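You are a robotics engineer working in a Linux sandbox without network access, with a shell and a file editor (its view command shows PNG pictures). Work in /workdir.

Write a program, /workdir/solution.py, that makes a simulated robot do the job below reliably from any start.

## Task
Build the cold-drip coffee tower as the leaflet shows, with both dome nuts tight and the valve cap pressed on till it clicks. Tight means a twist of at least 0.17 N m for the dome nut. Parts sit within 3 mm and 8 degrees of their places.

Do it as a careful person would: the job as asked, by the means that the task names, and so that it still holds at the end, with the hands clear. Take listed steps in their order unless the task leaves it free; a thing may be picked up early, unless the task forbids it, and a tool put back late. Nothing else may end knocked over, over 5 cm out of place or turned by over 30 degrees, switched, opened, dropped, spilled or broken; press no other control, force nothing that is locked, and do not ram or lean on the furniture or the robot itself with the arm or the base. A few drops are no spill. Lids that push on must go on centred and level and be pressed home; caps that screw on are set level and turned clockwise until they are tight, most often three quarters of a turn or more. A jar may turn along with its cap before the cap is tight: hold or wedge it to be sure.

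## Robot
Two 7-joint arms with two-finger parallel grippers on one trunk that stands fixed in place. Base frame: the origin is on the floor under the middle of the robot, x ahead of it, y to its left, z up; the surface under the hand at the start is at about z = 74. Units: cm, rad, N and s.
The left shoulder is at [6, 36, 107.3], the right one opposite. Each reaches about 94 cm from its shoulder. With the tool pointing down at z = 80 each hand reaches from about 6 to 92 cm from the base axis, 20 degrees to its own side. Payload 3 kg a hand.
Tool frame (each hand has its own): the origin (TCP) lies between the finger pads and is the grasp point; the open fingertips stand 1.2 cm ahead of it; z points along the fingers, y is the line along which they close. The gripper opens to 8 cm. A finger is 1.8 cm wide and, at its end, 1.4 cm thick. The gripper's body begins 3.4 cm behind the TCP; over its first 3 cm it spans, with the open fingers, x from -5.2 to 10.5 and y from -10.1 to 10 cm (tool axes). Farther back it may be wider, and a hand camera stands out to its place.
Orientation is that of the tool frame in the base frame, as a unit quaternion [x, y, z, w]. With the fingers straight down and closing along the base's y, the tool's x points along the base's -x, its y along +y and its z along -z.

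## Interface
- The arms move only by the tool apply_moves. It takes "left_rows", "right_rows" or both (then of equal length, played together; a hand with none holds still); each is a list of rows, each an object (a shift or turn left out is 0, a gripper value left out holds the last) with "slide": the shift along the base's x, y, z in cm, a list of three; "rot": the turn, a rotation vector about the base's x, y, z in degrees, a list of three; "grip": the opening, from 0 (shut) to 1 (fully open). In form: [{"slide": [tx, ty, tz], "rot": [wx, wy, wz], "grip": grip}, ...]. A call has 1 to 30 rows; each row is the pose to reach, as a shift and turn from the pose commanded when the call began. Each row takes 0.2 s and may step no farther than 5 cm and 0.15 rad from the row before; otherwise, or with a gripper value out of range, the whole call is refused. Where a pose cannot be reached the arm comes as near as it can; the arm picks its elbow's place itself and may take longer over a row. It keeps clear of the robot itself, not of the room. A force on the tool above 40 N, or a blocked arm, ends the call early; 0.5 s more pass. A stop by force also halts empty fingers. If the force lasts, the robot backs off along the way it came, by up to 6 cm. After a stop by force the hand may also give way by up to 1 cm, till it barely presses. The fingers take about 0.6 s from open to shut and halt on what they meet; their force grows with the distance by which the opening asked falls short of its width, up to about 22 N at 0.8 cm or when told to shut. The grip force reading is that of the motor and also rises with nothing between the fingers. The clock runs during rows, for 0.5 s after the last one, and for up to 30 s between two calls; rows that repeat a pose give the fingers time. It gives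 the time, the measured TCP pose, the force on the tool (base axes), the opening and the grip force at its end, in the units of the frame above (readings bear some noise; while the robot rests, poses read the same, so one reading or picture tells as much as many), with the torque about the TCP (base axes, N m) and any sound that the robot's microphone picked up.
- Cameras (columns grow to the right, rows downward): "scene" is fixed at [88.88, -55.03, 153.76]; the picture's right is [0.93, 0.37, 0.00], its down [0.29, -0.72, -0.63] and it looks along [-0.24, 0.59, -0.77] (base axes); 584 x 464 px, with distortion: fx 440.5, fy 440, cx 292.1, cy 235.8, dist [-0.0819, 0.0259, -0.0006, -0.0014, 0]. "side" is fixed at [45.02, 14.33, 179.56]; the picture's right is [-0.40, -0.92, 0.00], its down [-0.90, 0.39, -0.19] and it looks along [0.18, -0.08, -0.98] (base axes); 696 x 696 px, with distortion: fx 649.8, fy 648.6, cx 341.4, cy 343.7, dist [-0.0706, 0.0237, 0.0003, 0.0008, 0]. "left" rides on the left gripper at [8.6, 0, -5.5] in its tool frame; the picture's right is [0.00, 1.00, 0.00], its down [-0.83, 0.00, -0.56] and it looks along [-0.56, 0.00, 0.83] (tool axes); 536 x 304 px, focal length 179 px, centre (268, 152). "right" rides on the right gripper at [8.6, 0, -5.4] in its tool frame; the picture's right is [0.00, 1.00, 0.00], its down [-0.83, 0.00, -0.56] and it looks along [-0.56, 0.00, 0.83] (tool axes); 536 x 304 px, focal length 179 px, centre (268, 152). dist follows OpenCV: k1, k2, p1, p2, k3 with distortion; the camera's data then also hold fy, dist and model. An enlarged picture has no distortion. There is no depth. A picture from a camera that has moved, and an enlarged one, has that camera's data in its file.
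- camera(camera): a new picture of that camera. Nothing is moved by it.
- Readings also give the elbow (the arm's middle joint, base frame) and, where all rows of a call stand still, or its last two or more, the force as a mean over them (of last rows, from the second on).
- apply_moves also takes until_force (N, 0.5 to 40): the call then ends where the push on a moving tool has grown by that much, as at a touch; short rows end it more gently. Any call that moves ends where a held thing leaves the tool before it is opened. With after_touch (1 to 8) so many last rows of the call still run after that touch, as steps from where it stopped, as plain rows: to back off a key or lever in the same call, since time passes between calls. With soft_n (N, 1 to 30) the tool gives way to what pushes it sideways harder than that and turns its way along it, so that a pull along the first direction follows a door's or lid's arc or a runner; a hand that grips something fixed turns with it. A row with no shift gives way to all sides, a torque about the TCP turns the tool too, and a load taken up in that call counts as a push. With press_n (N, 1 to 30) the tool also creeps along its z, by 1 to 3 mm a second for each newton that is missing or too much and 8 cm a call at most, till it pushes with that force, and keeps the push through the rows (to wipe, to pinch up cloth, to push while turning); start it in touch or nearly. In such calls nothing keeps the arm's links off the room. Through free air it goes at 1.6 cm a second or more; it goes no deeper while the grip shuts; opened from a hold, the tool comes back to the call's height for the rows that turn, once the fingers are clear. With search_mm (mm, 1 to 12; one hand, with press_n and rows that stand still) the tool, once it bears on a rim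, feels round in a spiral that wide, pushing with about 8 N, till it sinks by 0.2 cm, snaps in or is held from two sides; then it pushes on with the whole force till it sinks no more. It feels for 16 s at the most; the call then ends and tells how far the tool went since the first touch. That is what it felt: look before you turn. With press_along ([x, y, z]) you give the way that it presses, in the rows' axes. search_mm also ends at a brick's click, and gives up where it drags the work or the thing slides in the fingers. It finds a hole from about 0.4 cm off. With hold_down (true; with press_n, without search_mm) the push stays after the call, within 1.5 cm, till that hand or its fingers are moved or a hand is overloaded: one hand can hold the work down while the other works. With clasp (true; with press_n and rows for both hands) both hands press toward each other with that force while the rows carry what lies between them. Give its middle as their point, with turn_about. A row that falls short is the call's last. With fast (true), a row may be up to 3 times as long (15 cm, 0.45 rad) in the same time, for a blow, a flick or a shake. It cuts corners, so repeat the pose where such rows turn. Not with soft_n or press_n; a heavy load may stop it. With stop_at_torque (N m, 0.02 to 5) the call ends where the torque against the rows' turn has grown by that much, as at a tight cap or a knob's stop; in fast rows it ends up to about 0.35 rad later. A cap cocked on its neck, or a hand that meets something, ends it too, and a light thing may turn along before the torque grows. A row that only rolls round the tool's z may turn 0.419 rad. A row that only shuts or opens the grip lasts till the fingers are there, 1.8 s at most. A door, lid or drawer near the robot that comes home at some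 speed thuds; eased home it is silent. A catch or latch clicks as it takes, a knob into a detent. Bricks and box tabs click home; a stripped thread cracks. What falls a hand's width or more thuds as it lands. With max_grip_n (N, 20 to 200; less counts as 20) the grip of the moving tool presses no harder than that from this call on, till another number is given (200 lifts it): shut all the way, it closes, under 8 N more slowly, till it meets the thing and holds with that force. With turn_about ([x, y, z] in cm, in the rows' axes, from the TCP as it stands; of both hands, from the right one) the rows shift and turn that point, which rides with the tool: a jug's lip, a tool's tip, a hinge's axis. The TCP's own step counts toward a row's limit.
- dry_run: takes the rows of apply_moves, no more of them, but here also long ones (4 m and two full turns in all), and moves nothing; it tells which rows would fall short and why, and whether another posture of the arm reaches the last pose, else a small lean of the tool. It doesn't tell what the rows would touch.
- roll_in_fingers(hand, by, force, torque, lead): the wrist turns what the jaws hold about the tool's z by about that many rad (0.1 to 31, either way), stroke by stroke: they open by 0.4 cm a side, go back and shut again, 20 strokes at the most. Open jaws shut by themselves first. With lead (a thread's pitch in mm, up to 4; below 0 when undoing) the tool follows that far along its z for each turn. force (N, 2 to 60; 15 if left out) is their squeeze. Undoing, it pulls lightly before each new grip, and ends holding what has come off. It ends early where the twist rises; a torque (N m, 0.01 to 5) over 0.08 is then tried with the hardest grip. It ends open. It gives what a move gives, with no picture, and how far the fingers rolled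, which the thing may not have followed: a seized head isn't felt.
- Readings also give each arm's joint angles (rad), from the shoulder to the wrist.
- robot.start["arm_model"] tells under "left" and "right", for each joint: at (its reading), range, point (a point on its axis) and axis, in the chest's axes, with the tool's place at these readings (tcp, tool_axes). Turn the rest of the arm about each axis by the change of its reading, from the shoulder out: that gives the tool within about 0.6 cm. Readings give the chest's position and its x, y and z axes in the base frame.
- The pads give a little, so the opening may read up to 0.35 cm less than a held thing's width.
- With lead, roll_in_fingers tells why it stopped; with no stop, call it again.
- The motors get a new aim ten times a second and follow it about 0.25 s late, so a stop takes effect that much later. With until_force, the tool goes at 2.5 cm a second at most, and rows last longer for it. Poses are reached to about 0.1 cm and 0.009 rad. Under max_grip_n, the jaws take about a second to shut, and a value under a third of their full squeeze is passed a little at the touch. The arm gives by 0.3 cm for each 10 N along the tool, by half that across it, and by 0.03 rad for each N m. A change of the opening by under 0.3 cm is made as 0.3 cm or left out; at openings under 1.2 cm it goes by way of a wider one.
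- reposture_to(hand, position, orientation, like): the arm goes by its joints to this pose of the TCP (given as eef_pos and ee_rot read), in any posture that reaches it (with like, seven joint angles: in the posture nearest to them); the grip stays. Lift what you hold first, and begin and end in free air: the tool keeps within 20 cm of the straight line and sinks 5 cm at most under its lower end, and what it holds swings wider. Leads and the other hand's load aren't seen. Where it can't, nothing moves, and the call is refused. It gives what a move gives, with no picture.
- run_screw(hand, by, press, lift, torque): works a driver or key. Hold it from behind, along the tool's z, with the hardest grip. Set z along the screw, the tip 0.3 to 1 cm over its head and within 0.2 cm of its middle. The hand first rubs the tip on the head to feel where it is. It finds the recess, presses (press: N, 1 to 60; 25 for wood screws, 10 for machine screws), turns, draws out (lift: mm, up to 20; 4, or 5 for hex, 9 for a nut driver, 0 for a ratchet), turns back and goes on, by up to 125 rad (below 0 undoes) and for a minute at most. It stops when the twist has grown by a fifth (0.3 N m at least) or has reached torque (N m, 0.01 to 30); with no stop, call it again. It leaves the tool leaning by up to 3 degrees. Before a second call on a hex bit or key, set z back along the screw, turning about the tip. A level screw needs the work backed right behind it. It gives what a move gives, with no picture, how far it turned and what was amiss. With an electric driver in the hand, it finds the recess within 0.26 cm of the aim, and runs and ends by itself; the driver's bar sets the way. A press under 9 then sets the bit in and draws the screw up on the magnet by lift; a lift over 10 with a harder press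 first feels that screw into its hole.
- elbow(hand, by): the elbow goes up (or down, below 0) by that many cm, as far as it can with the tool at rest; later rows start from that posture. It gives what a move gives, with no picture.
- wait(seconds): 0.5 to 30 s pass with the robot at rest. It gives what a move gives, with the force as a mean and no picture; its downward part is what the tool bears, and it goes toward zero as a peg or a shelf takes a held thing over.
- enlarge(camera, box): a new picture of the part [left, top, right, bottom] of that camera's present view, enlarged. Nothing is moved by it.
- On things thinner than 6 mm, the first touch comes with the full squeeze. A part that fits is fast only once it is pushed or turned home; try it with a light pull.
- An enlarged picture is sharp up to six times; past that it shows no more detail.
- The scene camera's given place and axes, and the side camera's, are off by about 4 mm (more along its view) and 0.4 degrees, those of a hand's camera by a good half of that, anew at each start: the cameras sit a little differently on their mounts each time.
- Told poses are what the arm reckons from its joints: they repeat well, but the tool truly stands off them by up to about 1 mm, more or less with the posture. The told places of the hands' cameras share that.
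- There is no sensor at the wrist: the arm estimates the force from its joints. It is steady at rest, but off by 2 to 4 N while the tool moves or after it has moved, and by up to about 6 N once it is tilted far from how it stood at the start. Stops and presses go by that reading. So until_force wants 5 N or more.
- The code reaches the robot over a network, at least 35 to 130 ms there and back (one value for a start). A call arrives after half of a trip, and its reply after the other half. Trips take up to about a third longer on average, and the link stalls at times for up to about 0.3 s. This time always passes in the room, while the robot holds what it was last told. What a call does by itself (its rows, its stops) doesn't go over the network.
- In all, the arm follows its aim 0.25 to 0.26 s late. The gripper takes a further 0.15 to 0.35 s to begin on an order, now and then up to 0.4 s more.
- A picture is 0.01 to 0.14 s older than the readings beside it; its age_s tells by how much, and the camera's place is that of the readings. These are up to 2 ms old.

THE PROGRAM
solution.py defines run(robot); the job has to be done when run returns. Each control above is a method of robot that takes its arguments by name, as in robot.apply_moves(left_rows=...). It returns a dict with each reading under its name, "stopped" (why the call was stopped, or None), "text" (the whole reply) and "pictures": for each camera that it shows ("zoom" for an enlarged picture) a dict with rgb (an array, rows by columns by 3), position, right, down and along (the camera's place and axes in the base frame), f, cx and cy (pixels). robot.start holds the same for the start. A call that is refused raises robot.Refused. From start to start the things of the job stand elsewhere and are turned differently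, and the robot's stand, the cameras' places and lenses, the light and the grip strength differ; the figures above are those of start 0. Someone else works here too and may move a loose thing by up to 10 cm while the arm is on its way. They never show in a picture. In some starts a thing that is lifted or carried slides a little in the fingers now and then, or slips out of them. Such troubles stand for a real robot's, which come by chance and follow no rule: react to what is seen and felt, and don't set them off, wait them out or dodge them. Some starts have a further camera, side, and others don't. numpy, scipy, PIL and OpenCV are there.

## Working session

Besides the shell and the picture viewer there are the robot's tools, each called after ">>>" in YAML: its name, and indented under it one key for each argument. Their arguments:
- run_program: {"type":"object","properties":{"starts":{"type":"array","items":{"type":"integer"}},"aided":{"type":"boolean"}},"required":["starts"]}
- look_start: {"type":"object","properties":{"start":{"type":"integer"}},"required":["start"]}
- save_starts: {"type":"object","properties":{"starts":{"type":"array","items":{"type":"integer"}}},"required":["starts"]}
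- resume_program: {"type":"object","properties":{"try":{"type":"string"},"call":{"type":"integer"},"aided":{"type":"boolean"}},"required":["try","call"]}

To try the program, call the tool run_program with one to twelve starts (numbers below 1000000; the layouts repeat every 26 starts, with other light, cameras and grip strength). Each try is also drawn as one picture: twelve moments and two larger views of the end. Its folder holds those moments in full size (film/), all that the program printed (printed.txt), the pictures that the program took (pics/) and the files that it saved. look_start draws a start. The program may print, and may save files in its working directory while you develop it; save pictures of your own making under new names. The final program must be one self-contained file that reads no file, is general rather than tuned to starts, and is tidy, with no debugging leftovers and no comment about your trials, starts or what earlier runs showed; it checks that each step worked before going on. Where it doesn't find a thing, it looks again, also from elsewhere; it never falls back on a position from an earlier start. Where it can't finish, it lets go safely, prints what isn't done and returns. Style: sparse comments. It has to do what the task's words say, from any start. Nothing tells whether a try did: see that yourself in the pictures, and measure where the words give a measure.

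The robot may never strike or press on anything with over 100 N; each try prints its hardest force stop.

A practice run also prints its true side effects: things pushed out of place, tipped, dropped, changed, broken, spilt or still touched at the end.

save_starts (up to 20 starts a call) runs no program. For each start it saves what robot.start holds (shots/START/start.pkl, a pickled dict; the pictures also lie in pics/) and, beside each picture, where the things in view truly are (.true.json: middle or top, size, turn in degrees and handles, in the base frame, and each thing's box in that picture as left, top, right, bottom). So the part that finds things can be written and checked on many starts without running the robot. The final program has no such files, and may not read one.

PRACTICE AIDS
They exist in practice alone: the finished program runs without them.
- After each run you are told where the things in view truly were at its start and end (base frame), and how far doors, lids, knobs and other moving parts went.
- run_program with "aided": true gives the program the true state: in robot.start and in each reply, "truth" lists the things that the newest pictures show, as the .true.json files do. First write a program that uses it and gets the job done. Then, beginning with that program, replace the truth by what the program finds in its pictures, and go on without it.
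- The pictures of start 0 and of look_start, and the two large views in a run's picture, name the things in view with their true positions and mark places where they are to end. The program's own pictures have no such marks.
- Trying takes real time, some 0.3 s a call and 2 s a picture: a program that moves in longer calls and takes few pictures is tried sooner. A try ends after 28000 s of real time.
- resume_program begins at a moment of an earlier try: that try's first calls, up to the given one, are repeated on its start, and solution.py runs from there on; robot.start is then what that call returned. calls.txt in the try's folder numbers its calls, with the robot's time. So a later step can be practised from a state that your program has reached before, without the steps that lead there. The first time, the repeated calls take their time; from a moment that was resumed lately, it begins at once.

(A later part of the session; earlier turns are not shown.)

```bash
cd /workdir; cat dev/p4_find.py
```

```text
# ---------------------------------------------------------------- finding things

CELL = 0.4
WORKTOP = (34, 106, -56, 58)
# The ways in which things are first looked for: roll, pitch and height over the table.
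UPRIGHT = ((0, 0, 0),)
VESSEL_RESTS = ((0, 0, 0.4), (0, 55, 0), (0, 90, 0))
POST_RESTS = ((0, 0, 0), (0, 0, 1.0), (0, 0, 2.8))
USUAL_RESTS = {'glass': VESSEL_RESTS, 'tank': VESSEL_RESTS, 'lower post': POST_RESTS, 'upper post': POST_RESTS,
               'leaflet': ((0, -60, 0),), 'shelf': ((0, 0, 0), (0, 0, 1.4), (0, 8, 0), (20, 0, 0))}
# The pitches at which round and long parts can lie on the bare table.
LYING = {'glass': (55, 90), 'tank': (55, 90), 'needle': (88,), 'filter': (0, 112), 'lower post': (0, 90), 'upper post': (0, 90)}
# The least merit with which a thing counts as found, where that is not the usual.
FAIR_MERIT = {'shelf': 0.5, 'rest': 0.5, 'holder': 0.5, 'glass': 0.55, 'nut': 0.8, 'cap': 0.8}


class Stack:
    """What several views show on level planes over a part of the table: materials and edges."""
    MARGIN = 80

    def __init__(self, views, known, box):
        self.views, self.covers, self.cache = views, [view.cover(known) for view in views], {}
        self.corner = np.array([box[0], box[2]], float)
        self.shape = int((box[1] - box[0]) / CELL), int((box[3] - box[2]) / CELL)

    def level(self, view, image, z, outside=0):
        plane = view.T[:3, :3].T @ np.array([CELL * Y, CELL * X, np.r_[self.corner, z] - view.eye]).T
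        to_pixels = np.vstack([view.f * plane[:2] + np.outer(view.centre, plane[2]), plane[2]])
        return cv2.warpPerspective(image, to_pixels, self.shape[::-1], borderValue=outside,
                                   flags=cv2.WARP_INVERSE_MAP | cv2.INTER_LINEAR)

    def layer(self, tone, z):
        if (tone, z) not in self.cache:
            total, count = 0, np.zeros(self.shape, np.float32)
            for view, cover in zip(self.views, self.covers):
                seen = cv2.erode(np.uint8(self.level(view, cover, z, 999) < z - 0.1), None)
                if tone == 'edge':
                    down, across = np.gradient(self.level(view, view.smooth(2.0), z) / LEVELS, axis=(0, 1))
                    value = np.sum(np.square(down + 1j * across), 2)
                    value /= np.abs(value) + 0.07 ** 2
                else:
                    value = self.level(view, view.tone(tone), z) / np.float32(255)
                total, count = total + value * seen, count + seen
            self.cache[tone, z] = np.pad(total / np.maximum(count, 1.2), self.MARGIN)
        return self.cache[tone, z]

    def match(self, T, marks):
        """For every shift over the table, how well all that marks a thing shows."""
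        total = 0
        for tone, share, points, weights in marks:
            if tone == 'edge':
                weights = np.square(weights @ T[:2, :3].T @ (1, -1j)) / len(weights)
            score = 0
            for (x, y, z), weight in zip(carry(T, points).tolist(), weights.tolist()):
                i, j = self.MARGIN + round(x / CELL), self.MARGIN + round(y / CELL)
                score += weight * self.layer(tone, round(2 * z) / 2)[i:i + self.shape[0], j:j + self.shape[1]]
            total += share * np.sqrt(np.maximum(score.real, 0))
        return np.square(total / sum(mark[1] for mark in marks))


def marks_of(kind):
    """A thing's upper edges, and points just inside and outside it that should and should not have its colour."""
    marks = []
    for s in SHAPES[kind]:
        if s.tone and s.edges:
            share = np.sqrt((s.a + s.b) * max(s.z1 - s.z0, 2.0)).item()
            xy, normal = (part[::2 if s.r == s.a else 1] for part in s.rim(2.0))
            zs = np.arange(s.z1 - min(0.25, (s.z1 - s.z0) / 2), s.z0, -2.5)
            inset = 0.05 if s.tone in RINGS else min(0.45, 0.6 * s.a)
            points = np.array([[*p, z] for offset in (-inset, 0.8) for p in xy + offset * normal for z in zs])
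            marks.append((s.tone, share, points, np.repeat([2, -2], len(points) // 2) / len(points)))
            if s.a > 2 and not s.clear:
                xy, normal = np.hstack([rim.rim(2.0) for rim in (s,) + s.holes])
                marks.append(('edge', 2 * share, np.insert(xy, 2, s.z1, 1), np.insert(normal, 2, 0, 1)))
    total = sum(share for _, share, _, _ in marks)
    return [(tone, share / total, points, weights) for tone, share, points, weights in marks]


def marks_from_above(body):
    """The same for a thing in any pose, from the edges that it shows from above."""
    points, out, tones, outline = body.edges(body.centre + 99 * Z, 0.8)
    points, out, stride = carry(inverse(body.T), points), unit(out * (1, 1, 0)) @ body.T[:3, :3], len(points) // 40 + 1
    marks = [('edge', 1.0, points[::stride], out[::stride])]
    for tone in sorted(set(tones[outline]) - {''}):
        k = np.flatnonzero(outline & (tones == tone))[::stride]
        marks.append((tone, len(k) * stride / outline.sum(), np.vstack([points[k] + way * out[k] for way in (-0.4, 0.6)]),
                      np.repeat([1, -1], len(k)) / len(k)))
    return marks


def resting(kind, rest, yaw):
    """The thing at rest on the table, with its middle over the origin."""
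    roll, pitch, lift = rest
    body = Body(kind, pose(R=spin(Z, yaw) @ spin(Y, pitch) @ spin(X, roll)))
    lowest = min(body.hull(s)[:, 2].min() for s in body.solids if s.tone)
    return body.at(shifted(body.T, np.r_[-body.centre[:2], TABLE + lift - lowest]))


def fallen_rests(kind):
    """The ways in which a thing may lie after a fall: on the table, on other things or against them."""
    if kind == 'shelf':
        return list(product((0, 12, 25, 50, 90), (0, 8, -8, 17, -17), (0, 1.4, 2.8)))
    pitches = np.linspace(1, 179, 19 if Body(kind).height > 10 else 9)
    return list(product((0,), pitches, (0, 1.0, 2.0, 3.2)))


def candidates(kind, stack, fallen):
    found, long = [], Body(kind).height > 10
    for rest in fallen_rests(kind) if fallen else USUAL_RESTS.get(kind, UPRIGHT):
        if kind == 'leaflet':
            yaws = np.arange(-24, 25, 3)
        elif kind in ROUND:
            yaws = np.arange(0, 360, 8 if long else 15) if 5 < rest[1] < 175 else [0]
        else:
            yaws = np.arange(0, 360 if any(rest[:2]) or 'rack' in kind else 180, 6)
        level = resting(kind, rest, 0)
        poses, marks = pose(R=spin(Z, yaws)) @ level.T, marks_of(kind)
        if fallen and not level.solids[-1].clear:
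            marks = marks_from_above(level) + (marks if long and rest[1] < 45 else [])
        scores = np.array([stack.match(T, marks) for T in poses])
        best = scores.max(0)
        for i, j in np.argwhere((best == cv2.dilate(best, np.ones((9, 9)))) & (best > 0.06)):
            found.append((best[i, j], shifted(poses[scores[:, i, j].argmax()], [*stack.corner + CELL * np.array([i, j]), 0])))
    found.sort(key=lambda pair: -pair[0])
    chosen = []
    for score, T in found[:400]:
        near = [body for body in chosen if np.linalg.norm((body.centre - Body(kind, T).centre)[:2]) < 2.5]
        if score > 0.4 * found[0][0] and len(near) < 8 and len(chosen) < (40 if fallen else 7):
            chosen.append(Body(kind, T))
    return chosen


def freedom(body, rough=1.0):
    """The motions that a thing on the table may need, to come from a guess to its true pose."""
    along, square = body.T[:3, 2], body.kind not in ROUND
    tilt, level = angle(along, Z), unit(np.cross(along, Z) + 1e-6 * X)
    if body.kind == 'shelf':
        turns, rise = [5 * Z, 6 * body.T[:3, 0], 3 * body.T[:3, 1]], 0.6
    elif tilt < 0.01 or body.kind == 'leaflet':
        turns, rise = [(1.5 if 'post' in body.kind else 4) * Z] * square, 0.4 * (body.kind in VESSELS)
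    else:
        turns, rise = [4 * level, 8 * Z if 20 < tilt < 160 else 4 * np.cross(level, along)] + [8 * along] * square, 0.3
    return motions_at(body.centre, rough * np.array(turns), rough * np.array([0.5 * X, 0.5 * Y, rise * Z]))


def merit(body, views, others):
    """How well the pictures bear the body out, by its edges and its colours: about 1 where it truly is."""
    edges, colours, ring = [], [], [0.0]
    for view in views:
        scale = view.scale(body.centre)
        points, uv, normal, tones, outline = view.edges(body, others, 0.3)
        slopes = view.slopes(uv, normal, 8, 1.4 if scale > 25 else 0.9)
        edges += list(nearest_edges(slopes, np.zeros(len(uv)), np.full(len(uv), max(0.07 * scale, 1.0)))[1])
        for tone in set(tones) - {''}:
            if tone in RINGS:
                ring.append(np.mean(sample(view.tone(tone), (uv - 0.2 * scale * normal)[tones == tone])) / 255)
            else:
                inside, outside = (sample(view.tone(tone), uv + way * scale * normal) / 255 for way in (-0.3, 0.3))
                colours += list((inside - outside)[outline & (tones == tone)])
    if not colours:
        return 0.0
    seen = min(1.0, len(edges) / len(body.edges(views[0].eye, 0.3)[0]))
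    ringed = min(1.0, 0.3 + 3 * max(ring)) if any(s.tone in RINGS for s in body.solids) else 1.0
    return seen * ringed * (np.mean(edges) + 0.7 * np.mean(colours))


def grounded(body, others):
    """The pose of a tilted part, laid on the table where it nearly lies so and touches nothing else."""
    T, tilt = body.T, angle(body.T[:3, 2], Z)
    if body.kind == 'shelf':
        T = turned(T, spin(T[:3, 0], 180 * (tilt > 90)), body.centre)
    elif tilt > 0.01 and body.kind in GRIPS:
        pitch = min(LYING.get(body.kind, (0, 90, 180)), key=lambda pitch: abs(pitch - tilt))
        points = body.skin()
        if abs(pitch - tilt) < 14 and points[:, 2].min() < TABLE + 0.7 and all(
                other.distance(points).min() > 0.3 for other in others):
            T = turned(T, spin(unit(np.cross(Z, T[:3, 2])), pitch - tilt), body.centre)
            roll = np.degrees(np.arctan2(T[2, 1], T[2, 0])) * (pitch == 90 and body.kind not in ROUND)
            T = shifted(T @ pose(R=spin(Z, (roll + 45) % 90 - 45)), -Z)
    return shifted(T, max(TABLE - body.at(T).skin()[:, 2].min(), 0) * Z * (body.kind in GRIPS))


def refit(body, views, others, rough=1.0):
    """Fits a thing on the table to the nearest views that show it, and gives its merit."""
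    near = sorted((view for view in views if view.shows(view.project(body.centre), -20 * body.radius)),
                  key=lambda view: np.linalg.norm(view.eye - body.centre))[:4]
    for reach in (0.5, 0.3):
        fit(body, near, others, freedom(body, rough), reach)
    worth = merit(body, [view for view in near if not view.slack.any()], others)
    body.T = grounded(body, others)
    return worth


def is_borne(body, others):
    """Whether the table and the other things could keep the body as it lies."""
    points = body.skin()
    gaps = np.min([points[:, 2] - TABLE] + [0.7 * other.distance(points) for other in others], 0)
    feet = np.float32(points[gaps < 0.35, :2])
    return len(feet) > 0 and gaps.min() > -0.4 and cv2.pointPolygonTest(cv2.convexHull(feet), body.centre[:2], True) > -1.2


def judge(body, views, known):
    """Fits a guess and gives its merit, less where it is unlikely to lie so."""
    worth = refit(body, views, known)
    if any(other.distance(body.centre) < 0.3 for other in known):
        return 0.0
    if body.kind in GRIPS:
        worth -= 0.2 * (not is_borne(body, known)) + 0.12 * (body.T[2, 2] < -0.7)
    return worth


def variants(body):
    """Poses that look much like this one."""
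    along, level = body.T[:3, 2], unit(np.cross(body.T[:3, 2], Z) + 1e-6 * X)
    if body.kind == 'shelf':
        return [shifted(turned(body.T, spin(body.T[:3, 0], roll), body.centre), rise * Z)
                for roll in (0, 15, -15, 40, -40, 70, -70) for rise in (0, 1.2, -1.2)]
    if body.radius < 2:
        return [shifted(resting(body.kind, (0, pitch, 0), yaw).T, body.centre * (1, 1, 0) + lift * Z)
                for lift in (0, max(body.centre[2] - TABLE - 1.1, 0)) for pitch, yaw in product((90,), range(0, 360, 30))]
    slides = (0, 0.1, -0.1, 0.2, -0.2) + (0.5, -0.5) * (body.kind == 'needle')
    return [shifted(turned(body.T, spin(level, flip) @ spin(along, roll), body.centre), slide * body.height * along)
            for flip, slide, roll in product((0, 180) if along[2] < 0.7 else (0,), slides,
                                             (0,) if body.kind in ROUND else (0, 30, -30))]


def search(kind, views, known, box=WORKTOP, fallen=False):
    """Poses of a thing that is none of the known ones, the likeliest first, each with its merit as its worth."""
    def ranked(bodies, found=()):
        for body in bodies:
            body.worth = judge(body, views, known)
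        return sorted([*found, *bodies], key=lambda body: -body.worth)

    found = ranked(candidates(kind, Stack(views, known, box), fallen))
    for count in (3, 1) if fallen else (1,) * (kind in VESSELS):
        found = ranked([body.at(T) for body in found[:count] for T in variants(body)], found)
    return found


def locate(lost, views, known):
    """Looks for a thing as things usually lie, where it was last, fallen near there, and fallen anywhere."""
    fair, boxes = FAIR_MERIT.get(lost.kind, 0.62), [(WORKTOP, 0.15)]
    found = [(body.worth, body) for body in search(lost.kind, views, known)[:1]]
    if lost.T is not None:
        for body in (lost.at(lost.T), lost.at(lost.origin)):
            body.worth = judge(body, views, known)
            found.append((body.worth, body))
        x, y = lost.centre[:2]
        boxes.insert(0, ((x - 18, x + 18, y - 18, y + 18), 0.45))
    for box, enough in boxes if lost.kind in GRIPS else ():
        if all(body.worth < fair + enough for _, body in found):
            found += [(body.worth - 0.1, body) for body in search(lost.kind, views, known, box, True)[:1]]
    return max((pair for pair in found if pair[1].worth > fair), key=lambda pair: pair[0], default=(0, None))[1]


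def clutter_map(views, known):
    """For each cell of the table, the distance to the nearest thing on it that is not known."""
    stack, inner = Stack(views, [], WORKTOP), slice(Stack.MARGIN, -Stack.MARGIN)
    cells = np.insert(stack.corner + CELL * np.moveaxis(np.indices(stack.shape), 0, -1), 2, TABLE + 0.5, -1)
    marked = (stack.layer('table', TABLE + 0.5) < 0.15) | (np.abs(stack.layer('edge', TABLE + 1.5)) > 0.55)
    marked = marked[inner, inner].copy()
    for body in known:
        if body.kind != 'shelf':
            marked &= body.distance(cells) > 1.5 + 0.25 * body.height
    marked = cv2.morphologyEx(np.uint8(marked), cv2.MORPH_OPEN, np.ones((2, 2)))
    return CELL * cv2.distanceTransform(1 - marked, cv2.DIST_L2, 3)
```

```bash
cd /workdir; cat dev/p5_arm.py dev/p6_plan.py
```

```text
# ---------------------------------------------------------------- the arms

EASY_POSTURE = np.array([0.1, 0.4, 0.05, 1.9, 0.0, 0.85, -0.7])


class Arm:
    """Joint model of one arm, for many postures at once."""

    def __init__(self, start, hand):
        model = start['arm_model'][hand]
        chest = pose(start['chest position'], np.array(start['chest axes']).T)
        self.at, (self.low, self.high) = np.array(model['at']), np.array(model['range']).T
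        self.points, self.axes = carry(chest, model['point']), unit(np.array(model['axis']) @ chest[:3, :3].T)
        self.tool = chest @ pose(model['tcp'], np.array(model['tool_axes']).T)
        self.cross = np.array([np.cross(np.eye(3), axis) for axis in self.axes])
        side = 1 if hand == 'left' else -1
        self.home = pose((63, 45 * side, 105), spin(Z, -82 * side) @ spin(Y, -35) @ DOWN)
        self.home_joints = self.follow(self.home[None], EASY_POSTURE[None], 30)[0]

    def chain(self, q):
        """Tool poses, and the points and axes of the joints."""
        R, p, points, axes = np.tile(np.eye(3), (len(q), 1, 1)), np.zeros((len(q), 3)), [], []
        for point, axis, K, turn in zip(self.points, self.axes, self.cross, (q - self.at).T[..., None, None]):
            points.append(R @ point + p)
            axes.append(R @ axis)
            R = R @ (np.eye(3) + np.sin(turn) * K + (1 - np.cos(turn)) * (K @ K))
            p = points[-1] - R @ point
        return pose(p, R) @ self.tool, np.stack(points, 1), np.stack(axes, 1)

    def follow(self, T, q, rounds):
        """Joints that bring the tool to the poses T, going on from q as the arm itself would."""
        for _ in range(rounds):
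            tool, points, axes = self.chain(q)
            shift, turn = difference(tool, T)
            error = np.c_[shift / 30, turn]
            error *= np.minimum(1, 0.4 / (np.linalg.norm(error, axis=1, keepdims=True) + 1e-9))
            J = np.concatenate([np.cross(axes, tool[:, None, :3, 3] - points) / 30, axes], 2)
            dq = J @ np.linalg.solve(np.swapaxes(J, 1, 2) @ J + 0.002 * np.eye(6), error[..., None])
            q = np.clip(q + dq[..., 0], self.low, self.high)
        return q

    def ease(self, T, q):
        """How far the joints stay from their limits and from a stretched arm; below 0 where T is not reached."""
        shift, turn = difference(self.chain(q)[0], T)
        room = np.minimum(np.minimum(q - self.low, self.high - q).min(1) - 0.08, q[:, 3] - 0.68)
        return np.where(np.linalg.norm(np.c_[shift, 30 * turn], axis=1) < 0.3, room, -1.0)

    def balls(self, q):
        """Centres and radii of balls that cover the arm from above the elbow down to the flange."""
        tool, points, axes = self.chain(q)
        shoulder, elbow, wrist = points[:, 1], points[:, 3], points[:, 4]
        flange = tool[:, :3, 3] - 20.7 * tool[:, :3, 2]
        centres = [(shoulder + elbow) / 2] + [elbow + k * (wrist - elbow) for k in np.linspace(0, 1, 7)]
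        centres += [wrist + k * axes[:, 5] for k in (-4.5, 4.5)] + [(wrist + flange) / 2]
        centres += [flange + k * tool[:, :3, 2] for k in (-4, 0, 4)]
        return np.stack(centres, 1), np.array([8.5] * 3 + [8.0] * 3 + [7.5, 6.5, 6.5, 6.5, 6.0, 5.8, 5.5, 5.3])

    def all_balls(self, q, opening):
        (centres, radii), hand = self.balls(q[None]), hand_balls(opening)
        return np.vstack([np.c_[centres[0], radii], np.c_[carry(self.chain(q[None])[0][0], hand[:, :3]), hand[:, 3]]])

    def posture(self, T):
        """The joints that the arm comes to have at these poses."""
        easy = self.chain(EASY_POSTURE[None])[0][0]
        q, (shift, turn) = np.tile(EASY_POSTURE, (len(T), 1)), difference(easy, T)
        for share in np.linspace(0, 1, 8)[1:]:
            R = Rotation.from_rotvec(share * turn).as_matrix() @ easy[:3, :3]
            q = self.follow(pose(easy[:3, 3] + share * shift, R), q, 1 if share < 1 else 6)
        return q

    def rate(self, T, scene, opening, rise, back, least=0.2, sight=True):
        """The cost of working at each pose, with room to come in along the fingers and to rise; and the joints."""
        balls, cost, joints = hand_balls(opening), np.full(len(T), np.inf), np.zeros((len(T), 7))
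        wrist = backed(T, 20.7)[:, :3, 3]
        keep = np.flatnonzero((np.linalg.norm(wrist - self.points[1], axis=1) < 81) & (wrist[:, 2] > TABLE + 5))
        keep = keep[Scene([]).clearance(carry(T[keep], balls[:, :3]), balls[:, 3]) > least]
        gap, ease = np.full((2, len(T)), 9.0)
        for k, at in enumerate((T, backed(T, back / 2), backed(T, back), shifted(T, rise * Z))):
            if len(keep):
                gap[keep] = np.minimum(gap[keep], scene.clearance(carry(at[keep], balls[:, :3]), balls[:, 3]))
                keep = keep[gap[keep] > least]
            if len(keep) and k != 1:
                q = self.follow(at[keep], joints[keep], 4) if k else self.posture(at[keep])
                joints[keep] = joints[keep] if k else q
                ease[keep] = np.minimum(ease[keep], self.ease(at[keep], q))
                gap[keep] = np.minimum(gap[keep], scene.clearance(*self.balls(q)))
                keep = keep[(gap[keep] > least) & (ease[keep] > 0)]
        lean, slope = angle(T[keep, :3, 2], -Z), 90 - angle(T[keep, :3, :3] @ CAMERA_AXIS, -Z)
        cost[keep] = ((lean / 25) ** 1.5 + 0.4 / gap[keep] + 4 * np.maximum(0.35 - ease[keep], 0)
                      + sight * (np.maximum(35 - slope, 0) / 12 + np.maximum(slope - 72, 0) / 15)
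                      + 3 * scene.cluttered(carry(T[keep], balls[:, :3]), balls[:, 3]))
        return cost, joints

    def sweep(self, q, path, scene, balls):
        """For each pose of a path that begins at q: the ease of the joints and the gap to the scene."""
        joints = np.array(list(accumulate(path, lambda q, T: self.follow(T[None], q, 2), initial=q[None]))[1:])[:, 0]
        gap = np.minimum(scene.clearance(carry(path, balls[:, :3]), balls[:, 3]), scene.clearance(*self.balls(joints)))
        return self.ease(path, joints), gap

    def raised(self, T, z, nearer):
        """The pose brought up to a height and toward the shoulder, at least as far as the reach demands."""
        T = lifted(T, z)
        wrist = backed(T, 20.7)[:3, 3] - self.points[1]
        span = np.sqrt(max(67 ** 2 - wrist[2] ** 2, 0)) + 8.8 * max(-T[2, 2], 0)
        return shifted(T, -max(np.hypot(*wrist[:2]) - span, nearer) * unit(wrist * (1, 1, 0)))

    def detours(self, q, start, goal):
        """Batches of ways to the goal: straight or over the top, then with sidesteps at both ends."""
        aim, low, dice = self.posture(goal[None])[0], min(start[2, 3], goal[2, 3]), np.random.default_rng(0)
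        tops = list(product((low + 5, low + 11, low + 18, 112, 120, 128), (0, 10, 20)))
        unwound = self.chain(np.linspace(q, aim, 5)[1:-1])[0][:, :3, :3]

        def over(first, last, z, nearer, unwind):
            first, last = self.raised(first, z, nearer), self.raised(last, z, nearer)
            return [first, *pose(np.linspace(first, last, 5)[1:-1, :3, 3], unwound)[:3 * unwind], last]

        for unwind in (True, False) if abs(aim[6] - q[6]) > 2.2 else (False, True):
            ways = [over(start, goal, 0, 0, unwind)[1:-1]]
            for z, nearer in tops:
                top = over(start, goal, z, nearer, unwind)
                ways += [top, top[1:], top[:-1]]
                if nearer:
                    ways.append([self.raised(start, z, 0)] + top + [self.raised(goal, z, 0)])
            yield ways
        for batch in range(6):
            ways = []
            for top in 4 * tops:
                first, last = (shifted(T, dice.normal(2 * Z, (5, 5, 2)) * dice.integers(3)) for T in (start, goal))
                ways.append([first] + over(first, last, *top, batch % 2) + [last])
            yield ways

    def route(self, q, start, goal, scene, balls):
        """Poses that lead to the goal clear of the scene."""
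        ends = scene.clearance(carry(np.array([start, goal]), balls[:, :3]), balls[:, 3])
        ends = np.minimum(ends, scene.clearance(*self.balls(np.vstack([q, self.posture(goal[None])]))))
        best, widest = None, min(0.3, ends.min() - 0.1)
        for ways in self.detours(q, start, goal):
            paths = [densely(start, way + [goal], 2.0, 0.1) for way in ways]
            for k in np.argsort([len(path) + 3 * len(way) for path, way in zip(paths, ways)]):
                away = [np.linalg.norm(paths[k][:, :3, 3] - T[:3, 3], axis=1) for T in (start, goal)]
                slack = 2.5 - np.minimum(2.5, np.min(ends[:, None] + 0.2 * np.array(away), 0))
                if np.min(scene.clearance(carry(paths[k], balls[:, :3]), balls[:, 3]) + slack) > widest:
                    ease, gap = self.sweep(q, paths[k], scene, balls)
                    if ease.min() > -0.07 and gap.min() > min(0.2, ends.min() - 0.1) and np.min(gap + slack) > widest:
                        best, widest = ways[k] + [goal], np.min(gap + slack)
                if widest > 2.2:
                    break
            if widest > 1.5:
                break
        if best is None:
            raise Trouble('no clear way')
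        return best


def other(hand):
    return HANDS[1 - HANDS.index(hand)]


def hand_balls(opening):
    """Balls that cover the gripper with its camera, in the tool frame: x, y, z, radius."""
    w, balls = opening / 2, []
    for side in (1, -1):
        balls += [(x, side * (w + 0.72), z, 0.72) for x in (-0.2, 0.2) for z in (0.5, -0.4)]
        balls += [(x, side * (w + y), 1.2, 0.0) for x in (-0.85, 0.85) for y in (0.05, 1.3)]
        balls += [(0, side * (w + 1.1), -1.5, 0.95), (0, side * (w + 1.45), -2.6, 1.1)]
    balls += [(x, y, -4.5, 1.0) for x in (-1.4, 0, 1.4) for y in np.linspace(-9, 9, 13) if x or abs(y) < 3.1]
    balls += [(0, y, z, 2.9) for y in np.linspace(-7.6, 7.6, 5) for z in (-6.5, -9.5, -12.0)]
    balls += [(-3.8, y, z, 1.8) for y in (-0.5, 0.5) for z in (-5.5, -7.0)]
    balls += [(8.9, y, -6.6, 2.6) for y in (-0.9, 0.9)] + [(7.5, 0, -9.5, 2.6), (4.5, 0, -12, 2.8)]
    return np.array(balls)


def hand_body(T, opening, whole):
    """The fingers, or the whole hand, as far as they hide things from a camera."""
    solids = [block(a, b, z0, z1, '', y=side * (opening / 2 + y)) for side in (1, -1)
              for a, b, z0, z1, y in ((0.95, 0.78, 28.9, 31.3, 0.72), (1.1, 1.3, 26.6, 28.9, 1.35))]
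    if whole:
        solids += [block(2.7, 10.2, 16, 26.6, ''), block(8, 2.2, 20, 25.6, '', x=2.7), disc(4.8, 0, 16, '')]
    return Body('hand', backed(T, 30), tuple(solids))


class Scene:
    """What a hand has to keep clear of."""

    def __init__(self, bodies, balls=np.zeros((0, 4)), clutter=None):
        self.bodies, self.balls, self.clutter = bodies, balls, clutter

    def room(self, points):
        """How far points are, over the table, from the low things that are no part of the kit."""
        if self.clutter is None:
            return np.full(points.shape[:-1], 9.0)
        return sample(self.clutter, (points[..., 1::-1] - (WORKTOP[2], WORKTOP[0])) / CELL)

    def cluttered(self, centres, radii):
        gaps = np.hypot(self.room(centres), np.maximum(centres[..., 2] - TABLE - 2.2, 0)) - radii
        return np.maximum(0.5 - gaps.min(-1), 0)

    def clearance(self, centres, radii):
        """The least gap for each of several sets of balls, counted up to 3 cm."""
        gaps = np.minimum(centres[..., 2] - radii - TABLE + 0.15, 3.0)
        radii = np.broadcast_to(radii, gaps.shape)
        for body in self.bodies:
            near = np.sum(np.square(centres - body.centre), -1) < np.square(body.radius + radii + 3)
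            if near.any():
                gaps[near] = np.minimum(gaps[near], body.distance(centres[near]) - radii[near])
        for ball in np.array_split(self.balls, len(self.balls) // 6) if len(self.balls) else ():
            middle = ball[:, :3].mean(0)
            reach = np.max(np.linalg.norm(ball[:, :3] - middle, axis=1) + ball[:, 3]) + 4
            near = np.sum(np.square(centres - middle), -1) < np.square(reach + radii)
            apart = cdist(centres[near], ball[:, :3]) - ball[:, 3] - 0.8
            gaps[near] = np.minimum(gaps[near], apart.min(1) - radii[near])
        return gaps.min(-1)


# ---------------------------------------------------------------- planning

BACK_OFF, LIFT = 6.0, 4.5
# How the fingers may be pitched on a part: the usual ways, more of them, and all the rest.
PITCHES = ((0, 10, 20), range(30, 121, 15), (15, 25, 35, 40, 50, 55, 67, 82, 112, 127, 135, 142, 150, 165, 180))


def backed(T, by):
    return T @ pose(-by * Z)


def retreat(part):
    """How far the open fingers go back to be clear of a part."""
    return BACK_OFF if part.height > 2 else 3.3


def densely(start, poses, step, turn=0.13, eased=False):
    """Poses in small steps along straight legs."""
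    path = []
    for T in poses:
        shift, rotation = difference(start, T)
        count = int((1.5 if eased else 1) * max(np.linalg.norm(shift) / step, np.linalg.norm(rotation) / turn)) + 1
        share = np.arange(1, count + 1) / count
        path += list(between(start, T, share ** 2 * (3 - 2 * share) if eased else share))
        start = T


def good_holds(kind):
    """Tool poses on a part, each with its cost and its tier."""
    grip, long = GRIPS[kind], Body(kind).height > 5
    for tier, pitches in enumerate(PITCHES):
        for (rank, height), offset, pitch in product(enumerate(grip.heights), grip.offsets, pitches):
            backs = (0, 0.45, 0.8) + (1.0,) * ('post' in kind) if pitch >= 30 and long else (0,)
            for back, way in product(backs, (1, -1) if pitch % 180 else (1,)):
                T = backed(pose((offset, 0, height), spin(Y, way * pitch) @ DOWN), back)
                for turn in (0, 5, 10) if tier == 2 and kind in ROUND else (0,):
                    yield pose(R=spin(Z, turn)) @ T, 0.4 * rank + back + abs(offset) / 3, tier


def makeshift_holds(kind):
    """Holds that only serve to right a part: aslant on a shelf, or wherever the pads get a purchase."""
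    grip, body = GRIPS[kind], Body(kind)
    if kind == 'shelf':
        for offset, (skew, height), way, pitch in product(grip.offsets, ((12, 1.3), (22, 0.8)), (1, -1), (0, 20, -20)):
            yield pose((offset, 0, height), spin(X, way * skew) @ spin(Y, pitch) @ DOWN), 2 + abs(offset) / 3, 3
    else:
        rim = min(body.solids, key=lambda solid: abs(2 * solid.a - grip.width))
        line = np.outer(np.arange(rim.z0, rim.z1, 0.05), Z)
        heights = np.arange(rim.z0 - 0.7, rim.z1 + 0.3, 0.3 if body.height < 5 else 0.9)
        for height, pitch, back in product(heights, range(-165, 181, 15), (0, 0.4, 0.8)):
            T = backed(pose(height * Z, spin(Y, pitch) @ DOWN), back)
            gripped = 0.05 * np.sum(np.abs(carry(inverse(T), line)).max(1) < 0.9)
            if abs(pitch) >= 30 and gripped > 0.42:
                yield backed(T, 0.4 * ('post' in kind)), 0.6 / gripped + back + abs(height - body.height / 2) / 8, 3


@cache
def holds_of(kind):
    """Tool poses in a part's frame, by way of holding it and by turn round it; and each way's cost and tier."""
    body, palm = Body(kind, np.eye(4)), np.array([ball for ball in hand_balls(GRIPS[kind].width) if ball[2] < -4])
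    turns = pose(R=spin(Z, np.arange(0, 360, 15 if kind in ROUND else 180 if kind == 'shelf' else 90)))
    ways = [(turns @ T, cost, tier) for T, cost, tier in [*good_holds(kind), *makeshift_holds(kind)]
            if np.min(body.distance(carry(T, palm[:, :3])) - palm[:, 3]) > 0.3]
    return tuple(map(np.array, zip(*ways)))


class Site:
    """A part where it lies or is to go, with what each hold on it costs there."""

    def __init__(self, arms, part, scene, rise=LIFT, back=BACK_OFF):
        self.arms, self.part, self.scene, self.room = arms, part, scene, (rise, back)
        self.rated = {hand: np.full((2,) + holds_of(part.kind)[0].shape[:2], np.nan) for hand in HANDS}

    def rate(self, hand, ways, scene):
        holds, grip = holds_of(self.part.kind)[0][ways], GRIPS[self.part.kind]
        cost, q = self.arms[hand].rate((self.part.T @ holds).reshape(-1, 4, 4), scene, grip.width + grip.gap, *self.room)
        return np.reshape([cost, q[:, 6]], (2,) + holds.shape[:2])

    def ratings(self, hand, ways):
        """The costs, and the wrist's roll, for these ways of holding and all turns."""
        idle, new = self.arms[other(hand)], ways[np.isnan(self.rated[hand][0, ways, 0])]
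        for some in np.array_split(new, len(new) // 100 + 1) if len(new) else ():
            scene = Scene(self.scene.bodies, idle.all_balls(idle.home_joints, 8.0), self.scene.clutter)
            self.rated[hand][:, some] = self.rate(hand, some, scene)
        return self.rated[hand][:, ways]


def side_holds(arm, post, scene):
    """The best ways to take a post from the side: cost, the tool's pose on the post, and joints."""
    holds = np.array([pose(height * Z, spin(Z, turn) @ spin(Y, pitch) @ DOWN) for height, turn, pitch
                      in product((3.5, 5), range(0, 360, 90), (90, -90, 75, -75, 60, -60))])
    costs, q = arm.rate(post.T @ holds, scene, 3.2, 0.5, BACK_OFF, sight=False)
    costs = (costs - 5) / 3 + np.maximum(np.abs(q - arm.home_joints)[:, :6].max(1) - 1.2, 0)
    return [(costs[k], holds[k], q[k]) for k in np.argsort(costs)[:6] if np.isfinite(costs[k])]


class NutSite(Site):
    """A nut's seat, where one hand turns in strokes while the other steadies a post: if it can, the nut's own."""

    def __init__(self, posts, *site):
        super().__init__(*site)
        self.posts, self.steady = posts, {}

    def rate(self, hand, ways, scene):
        helper, best = self.arms[other(hand)], np.full_like(self.rated[hand][:, ways], np.inf)
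        for post, extra in zip(self.posts, (1, 5)):
            for effort, hold, q in side_holds(helper, post, self.scene) if best[0].min() > extra + 1 else ():
                cost, roll = super().rate(hand, ways, Scene(scene.bodies, helper.all_balls(q, 3.2)))
                linked = np.isfinite(cost) & np.isfinite(np.roll(cost, 1, 1)) & (np.abs(roll - np.roll(roll, 1, 1)) < 1)
                back, forth = (np.cumprod([np.roll(linked, way * n + min(way, 0), 1) for n in range(24)], 0).sum(0)
                               for way in (1, -1))
                cost += extra + effort + 14 / np.maximum(back + forth, 1) - np.minimum(back, forth).clip(0, 2) / 2
                cost[back + forth < 3] = np.inf
                for k in np.flatnonzero(cost.min(1) < best[0].min(1)):
                    best[:, k], self.steady[hand, ways[k]] = (cost[k], roll[k]), (post, hold)
        return np.array([best[0], np.nan_to_num(best[1], posinf=0)])


@dataclass
class Transfer:
    """A way to carry a part: the tool's pose on the part, and the part's pose at the end."""
    cost: float
    hand: str
    number: int
    hold: np.ndarray
    end: np.ndarray


def transfers(source, goal, enough=(6, 9, 0)):
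    """The ways to bring a part from one site to another, best first. Holds are tried tier by tier,
    till the cost is low enough."""
    (holds, own, tiers), found = holds_of(source.part.kind), []
    for tier, good in enumerate(enough):
        for hand in HANDS:
            ways = np.flatnonzero(tiers == tier)
            ways = ways[np.isfinite(source.ratings(hand, ways)[0]).any(1)]
            (pick, roll), (place, last_roll) = source.ratings(hand, ways), goal.ratings(hand, ways)
            roll = np.abs(roll[:, :, None] - last_roll[:, None])
            cost = own[ways, None, None] + pick[:, :, None] + place[:, None] + roll / 6 + (roll > 2.7)
            for k in np.argsort(cost.min((1, 2)))[:4]:
                i, j = np.unravel_index(cost[k].argmin(), cost[k].shape)
                first, last = holds[ways[k], [i, j]]
                found.append(Transfer(cost[k, i, j], hand, ways[k], first, goal.part.T @ last @ inverse(first)))
        found = sorted((way for way in found if np.isfinite(way.cost)), key=lambda way: way.cost)
        if price(found) < good:
            break
    return found


def price(ways):
    return ways[0].cost if ways else np.inf


def vantages(arm, point, distance, scene, count):
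    """Tool poses from which the camera looks at a point from different sides."""
    R = np.array([spin(Z, yaw) @ spin(Y, pitch) @ DOWN for pitch in (0, 15, -15, -30) for yaw in range(0, 360, 15)])
    T = pose(point - R @ (CAMERA_AT + distance * CAMERA_AXIS), R)
    cost, q = arm.rate(T, scene, 8.0, 0.0, 0.0, least=2.0)
    rolls = q[cost < 4, 6]
    if not len(rolls):
        return []
    return [T[np.argmin(cost + 3 * np.abs(q[:, 6] - roll))] for roll in np.linspace(*np.quantile(rolls, (0.1, 0.9)), count)]
```

```bash
cd /workdir; cat dev/p7_rig.py dev/p8_world.py
```

```text
# ---------------------------------------------------------------- the robot

class Rig:
    """The robot's readings, moves and pictures."""

    def __init__(self, robot):
        self.robot, self.now, self.sounds = robot, dict(robot.start), ''
        self.arms = {hand: Arm(robot.start, hand) for hand in HANDS}
        self.mounts = {hand: np.eye(4) for hand in HANDS}
        self.lenses = {hand: View(self.call('camera', camera=hand)['pictures'][hand]) for hand in HANDS}
        self.cameras = {hand: inverse(self.tool(hand)) @ self.lenses[hand].told for hand in HANDS}

    def call(self, name, **arguments):
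        try:
            reply = getattr(self.robot, name)(**arguments)
        except self.robot.Refused as refusal:
            raise Trouble(f'{name} was refused: {refusal}')
        self.now.update(reply)
        self.sounds += str(reply.get('heard', ''))
        return reply

    def tool(self, hand):
        return pose(self.now[hand + '_eef_pos'], Rotation.from_quat(self.now[hand + '_ee_rot']).as_matrix())

    def joints(self, hand):
        return np.array(self.now[hand + '_joint angles'])

    def width(self, hand):
        return self.now[hand + '_gripper_width']

    def gripping(self, hand):
        return self.now[hand + '_finger_force'] > 5

    def play(self, paths, opening=None, **options):
        """Leads each hand along its poses. Tells whether a touch or twist that was asked for ended it."""
        grip = {} if opening is None else {'grip': min(opening / 8, 1.0)}
        for first in range(0, max(map(len, paths.values())), 30):
            rows = {hand + '_rows': [
                {'slide': shift.tolist(), 'rot': np.degrees(turn).tolist(), **grip}
                for shift, turn in zip(*difference(self.tool(hand), path[first:first + 30]))]
                for hand, path in paths.items()}
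            stopped = self.call('apply_moves', **rows, **options)['stopped']
            if stopped and options and 'asked' in stopped:
                return True
            if stopped:
                raise Trouble(stopped)
        return False

    def move(self, hand, T, opening=None, step=4.5):
        self.play({hand: densely(self.tool(hand), [T], step, eased=True)}, opening)
        if np.linalg.norm(difference(self.tool(hand), T)[0]) > 1.5:
            raise Trouble(f'the {hand} hand fell short')

    def move_both(self, goals):
        count = max(len(densely(self.tool(hand), [T], 4.5, eased=True)) for hand, T in goals.items())
        share = np.arange(1, count + 1) / count
        self.play({hand: between(self.tool(hand), T, share ** 2 * (3 - 2 * share)) for hand, T in goals.items()})

    def settle(self, hand, T):
        for _ in range(3):
            shift, turn = difference(self.tool(hand), T)
            if np.linalg.norm(shift) > 0.05 or np.linalg.norm(turn) > 0.005:
                self.move(hand, T, step=1.5)

    def feel(self, hand, T, force, step=0.3):
        """Goes slowly toward the pose. Tells whether something was met on the way."""
        return self.play({hand: densely(self.tool(hand), [T], step)}, until_force=force)

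    def feel_round(self, hand):
        """Searches, pressing down, for the hole beside which the held part has landed."""
        self.call('apply_moves', **{hand + '_rows': [{}, {}]}, press_n=8, press_along=[0, 0, -1], search_mm=4)

    def jaws(self, hand, opening):
        self.call('apply_moves', **{hand + '_rows': [{'grip': min(opening / 8, 1.0)}]})
        return self.width(hand)

    def reposture(self, hand):
        arm = self.arms[hand]
        self.call('reposture_to', hand=hand, position=arm.home[:3, 3].tolist(), like=arm.home_joints.tolist(),
                  orientation=Rotation.from_matrix(arm.home[:3, :3]).as_quat().tolist())

    def enlarge(self, hand, box):
        return self.call('enlarge', camera=hand, box=[float(edge) for edge in box])['pictures']['zoom']

    def view(self, hand, picture):
        return View(picture, self.mounts[hand], [hand_body(self.tool(h), self.width(h), h != hand) for h in HANDS])

    def lens(self, hand):
        self.lenses[hand].T = self.tool(hand) @ self.cameras[hand]
        return self.lenses[hand]

    def sees(self, hand, points):
        return self.lens(hand).shows(self.lens(hand).project(points)).mean() > 0.6

    def look(self, hand, points):
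        """An enlarged view that takes in the points, as far as the camera does."""
        lens = self.lens(hand)
        uv, margin = lens.project(points), 1.2 * min(lens.scale(points.mean(0)), 20)
        box = np.r_[np.clip(uv.min(0) - margin, 0, lens.size - 40), np.clip(uv.max(0) + margin, 40, lens.size)]
        return self.view(hand, self.enlarge(hand, box))

    def watch(self, hand, points):
        """Views of the points from the working hand and, less sure of its own place, from the other one."""
        views = [self.look(hand, points)]
        if self.sees(other(hand), points):
            views.append(self.look(other(hand), points))
            views[1].slack = motions_at(views[1].eye, shifts=[0.15 * X, 0.15 * Y, 0.03 * Z])
        return views

    def panorama(self, hand):
        wide = self.call('camera', camera=hand)['pictures'][hand]
        tiles = [self.enlarge(hand, (u, v, u + 178, v + 101)) for u in (90, 268) for v in (0, 101)]
        return self.view(hand, mosaic(wide, tiles))


# ---------------------------------------------------------------- keeping track of things

SURVEY = (((46, 40), (46, -8)), ((46, 8), (46, -42)), ((66, 4), (66, -40)), ((66, 40), (66, -4)))
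SURVEY_SHIFTS = np.array([(0, 0), (-6, 6), (-3, -6)])
KIT = ('base', 'full rack', 'leaflet', 'shelf', 'shelf', 'rest', 'holder', 'tank', 'glass', 'flask', 'lid', 'funnel',
       'sieve', 'filter', 'cap', 'nut', 'nut')


class World:
    """What is known of the table, and the moves that keep clear of it."""

    def __init__(self, robot):
        self.rig = Rig(robot)
        self.tower, self.loose, self.fixtures, self.missing = [], [], [], []
        self.clutter, self.area, self.held = None, None, {}

    def bodies(self, *but):
        return [body for body in self.tower + self.loose + self.fixtures if body not in but]

    def round_about(self, *but):
        """All that may hide a thing."""
        return self.bodies(*but) + self.in_hands()

    def scene(self, hand, *but):
        idle = other(hand)
        balls = self.rig.arms[idle].all_balls(self.rig.joints(idle), self.rig.width(idle))
        return Scene(self.bodies(*but), balls, self.clutter)

    def travel(self, hand, goal, opening=None):
        rig, balls = self.rig, hand_balls(max(opening or 0, self.rig.width(hand)))
        if hand in self.held:
            part, hold = self.held[hand]
            balls = np.vstack([balls, np.insert(part.at(inverse(hold)).skin(), 3, 0, 1)])
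        for T in rig.arms[hand].route(rig.joints(hand), rig.tool(hand), goal, self.scene(hand), balls):
            rig.move(hand, T, opening)

    def parked(self, hand):
        return np.linalg.norm(difference(self.rig.tool(hand), self.rig.arms[hand].home)[0]) < 0.5

    def park(self, hand):
        rig, arm = self.rig, self.rig.arms[hand]
        if not self.parked(hand) or rig.width(hand) < 7.5:
            self.travel(hand, arm.home, 8.0)
        if np.abs(rig.joints(hand) - arm.home_joints).max() > 0.15:
            rig.reposture(hand)

    def photograph(self, shift):
        """Views of the whole table, by hand."""
        rig, views = self.rig, {hand: [] for hand in HANDS}
        z = max([112] + [body.T[2, 3] + body.height + 6 for body in self.tower])
        rig.move_both({hand: lifted(rig.tool(hand), z) for hand in HANDS})
        for spots in SURVEY:
            rig.move_both({hand: pose(np.r_[spot + shift, z], DOWN) for hand, spot in zip(HANDS, spots)})
            for hand in HANDS:
                views[hand].append(rig.panorama(hand))
        rig.move_both({hand: lifted(rig.arms[hand].home, z) for hand in HANDS})
        for hand in HANDS:
            self.park(hand)
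        return views

    def calibrate(self, hand, base, wide):
        rig, close = self.rig, []
        near, far = (vantages(rig.arms[hand], base.centre, distance, self.scene(hand), 3) for distance in (27, 41))
        for T in near + far[::-1]:
            self.travel(hand, T)
            close.append(rig.look(hand, base.skin()))
        self.park(hand)
        close.append(rig.look(hand, base.skin()))
        mount, quality = calibrate(base.at(base.T), close + wide, self.bodies(base))
        if len(close) < 4 or quality < 0.45:
            raise Trouble(f'the {hand} camera could not be calibrated')
        rig.mounts[hand] = mount
        for view in wide:
            view.T = view.told @ mount

    def find(self, views):
        """Looks for the missing things. Of those that were seen before, the surest is taken first."""
        guesses = {body: locate(body, views, self.bodies()) for body in self.missing if body.T is not None}
        for body in sorted(self.missing, key=lambda body: -guesses[body].worth if guesses.get(body) else 0):
            seen = guesses.get(body)
            if body.T is None or seen and any(np.linalg.norm(seen.centre - part.centre) < 2.5 for part in self.loose):
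                seen = locate(body, views, self.bodies())
            if seen:
                self.missing.remove(body)
                body.T, body.origin, body.worth = seen.T, seen.T, seen.worth
                if body.kind == 'full rack':
                    self.fixtures.append(Body('rack', body.T))
                    self.loose += [Body(kind, body.T @ pose((x, 0, z))) for kind, x, z in RACKED]
                else:
                    group = self.tower if body.kind == 'base' else self.loose if body.kind in GRIPS else self.fixtures
                    group.append(body)

    def take_stock(self, views):
        self.tower, self.loose, self.fixtures, self.missing = [], [], [], [Body(kind) for kind in KIT]
        self.find(views)
        if not self.tower:
            raise Trouble('the base is not to be seen')

    def recheck(self, views):
        """Fits all things anew. Parts that no longer show as well as they did count as missing."""
        for body in [self.tower[0]] + [body for body in self.fixtures if body.kind in ('holder', 'rack')]:
            seen = body.at(body.T)
            if refit(seen, views, self.bodies(body)) < 0.4:
                seen = locate(body, views, self.bodies(body, *self.tower * (body.kind == 'base'))) or body
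            if body.kind != 'base':
                body.T = seen.T
            elif np.abs(seen.skin() - body.skin()).max() > 0.5:
                self.move_tower(seen.T @ pose(R=spin(Z, 180 * (seen.T[:, 0] @ body.T[:, 0] < 0))))
        for part in [part for part in self.loose if part.worth]:
            seen = part.at(part.T)
            if part.worth < np.inf and refit(seen, views, self.bodies(part)) > min(part.worth - 0.1, 0.85):
                part.T = seen.T
            else:
                self.loose.remove(part)
                self.missing.append(part)

    def survey(self, first=0):
        """Looks over the table, and again from elsewhere while a part is missing."""
        for shift in np.roll(SURVEY_SHIFTS, -first, 0):
            by_hand = self.photograph(shift)
            views = by_hand['left'] + by_hand['right']
            if self.area is None:
                self.take_stock(views)
                for hand in HANDS:
                    self.calibrate(hand, self.tower[0], by_hand[hand])
                self.take_stock(views)
                feet = np.vstack([body.skin() for body in self.bodies() if body.kind != 'leaflet'])
                self.area = cv2.convexHull(np.float32(feet[:, :2]))
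            else:
                self.recheck(views)
                self.find(views)
            self.clutter = clutter_map(views, self.bodies())
            if all(body.kind in ('rest', 'holder', 'leaflet') for body in self.missing):
                break

    def track_base(self, hand):
        """Follows the base with all that stands on it, if the camera has it in view."""
        base = self.tower[0]
        if self.rig.sees(hand, base.skin()):
            seen, view, others = base.at(base.T), self.rig.look(hand, base.skin()), self.round_about(base)
            share = fit(seen, [view], others, motions_at(base.centre, [0.7 * Z], [0.2 * X, 0.2 * Y]), 0.5)
            if share > 0.3:
                self.move_tower(seen.T)
            elif share < 0.2 and len(view.edges(base, others, 0.3)[0]) > 100:
                raise Trouble('the base is no longer where it was')

    def move_tower(self, T):
        move = T @ inverse(self.tower[0].T)
        for body in self.tower:
            body.T = move @ body.T

    def in_hands(self):
        return [part.at(self.rig.tool(hand) @ inverse(hold)) for hand, (part, hold) in self.held.items()]

    def track(self, members, views):
        """Fits members of the tower, which may lean and turn a little in their seats."""
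        for body in members:
            turns = [] if body.kind == 'base' else [0.8 * X, 0.8 * Y]
            turns += [] if body.kind in ROUND else [(1.5 if body.kind == 'upper post' else 0.7) * Z]
            seen = body.at(body.T)
            motions = motions_at(body.T[:3, 3], turns, [0.1 * X, 0.1 * Y])
            if best_fit(seen, leanings(body), views, self.round_about(body), motions, 0.3) > 0.25:
                body.T = seen.T

    def track_held(self, hand, views):
        """Fits the part in the fingers. It stays square between the pads, but may slide and swing there."""
        (part, hold), tool = self.held[hand], self.rig.tool(hand)
        across, closing, along = tool[:3, :3].T
        down, large = closing * closing[2] - Z, part.radius > 2
        motions = motions_at(tool[:3, 3], [(2 if large else 0.7) * closing], [0.3 * down, 0.06 * across, 0.06 * along])
        likely = product((0, 0.6, 1.2), (0,), (0, 8, -8) if large else (0,))
        unlikely = product((-0.6, 0, 0.6, 1.2, 1.9), (0, 0.6, -0.6), (0, 8, -8, 17, -17, 28, -28, 42, -42))
        for slips in (likely, unlikely):
            part.T = tool @ inverse(hold)
            guesses = [shifted(turned(part.T, spin(closing, swing), tool[:3, 3]), sunk * down + side * np.cross(closing, down))
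                       for sunk, side, swing in slips if sunk or side or swing]
            share = best_fit(part, guesses, views, self.bodies(), motions, 0.35)
            if share > part.fair_share - 0.08:
                break
        if share < 0.2:
            raise Trouble(f'the {part.kind} is not seen in the fingers')
        self.held[hand] = part, inverse(part.T) @ tool


def leanings(body):
    """The poses into which a part may tip in its seat: only the needle has much play."""
    upright = pose(body.T[:3, 3] + 1.5 * (body.T[:3, 2] - Z))
    return [turned(upright, spin(spin(Z, way) @ X, lean), carry(upright, 1.5 * Z))
            for lean, ways in ((0, 1), (3.3, 6), (6.5, 10)) for way in np.arange(ways) * 360 / ways
            if body.kind == 'needle']
```

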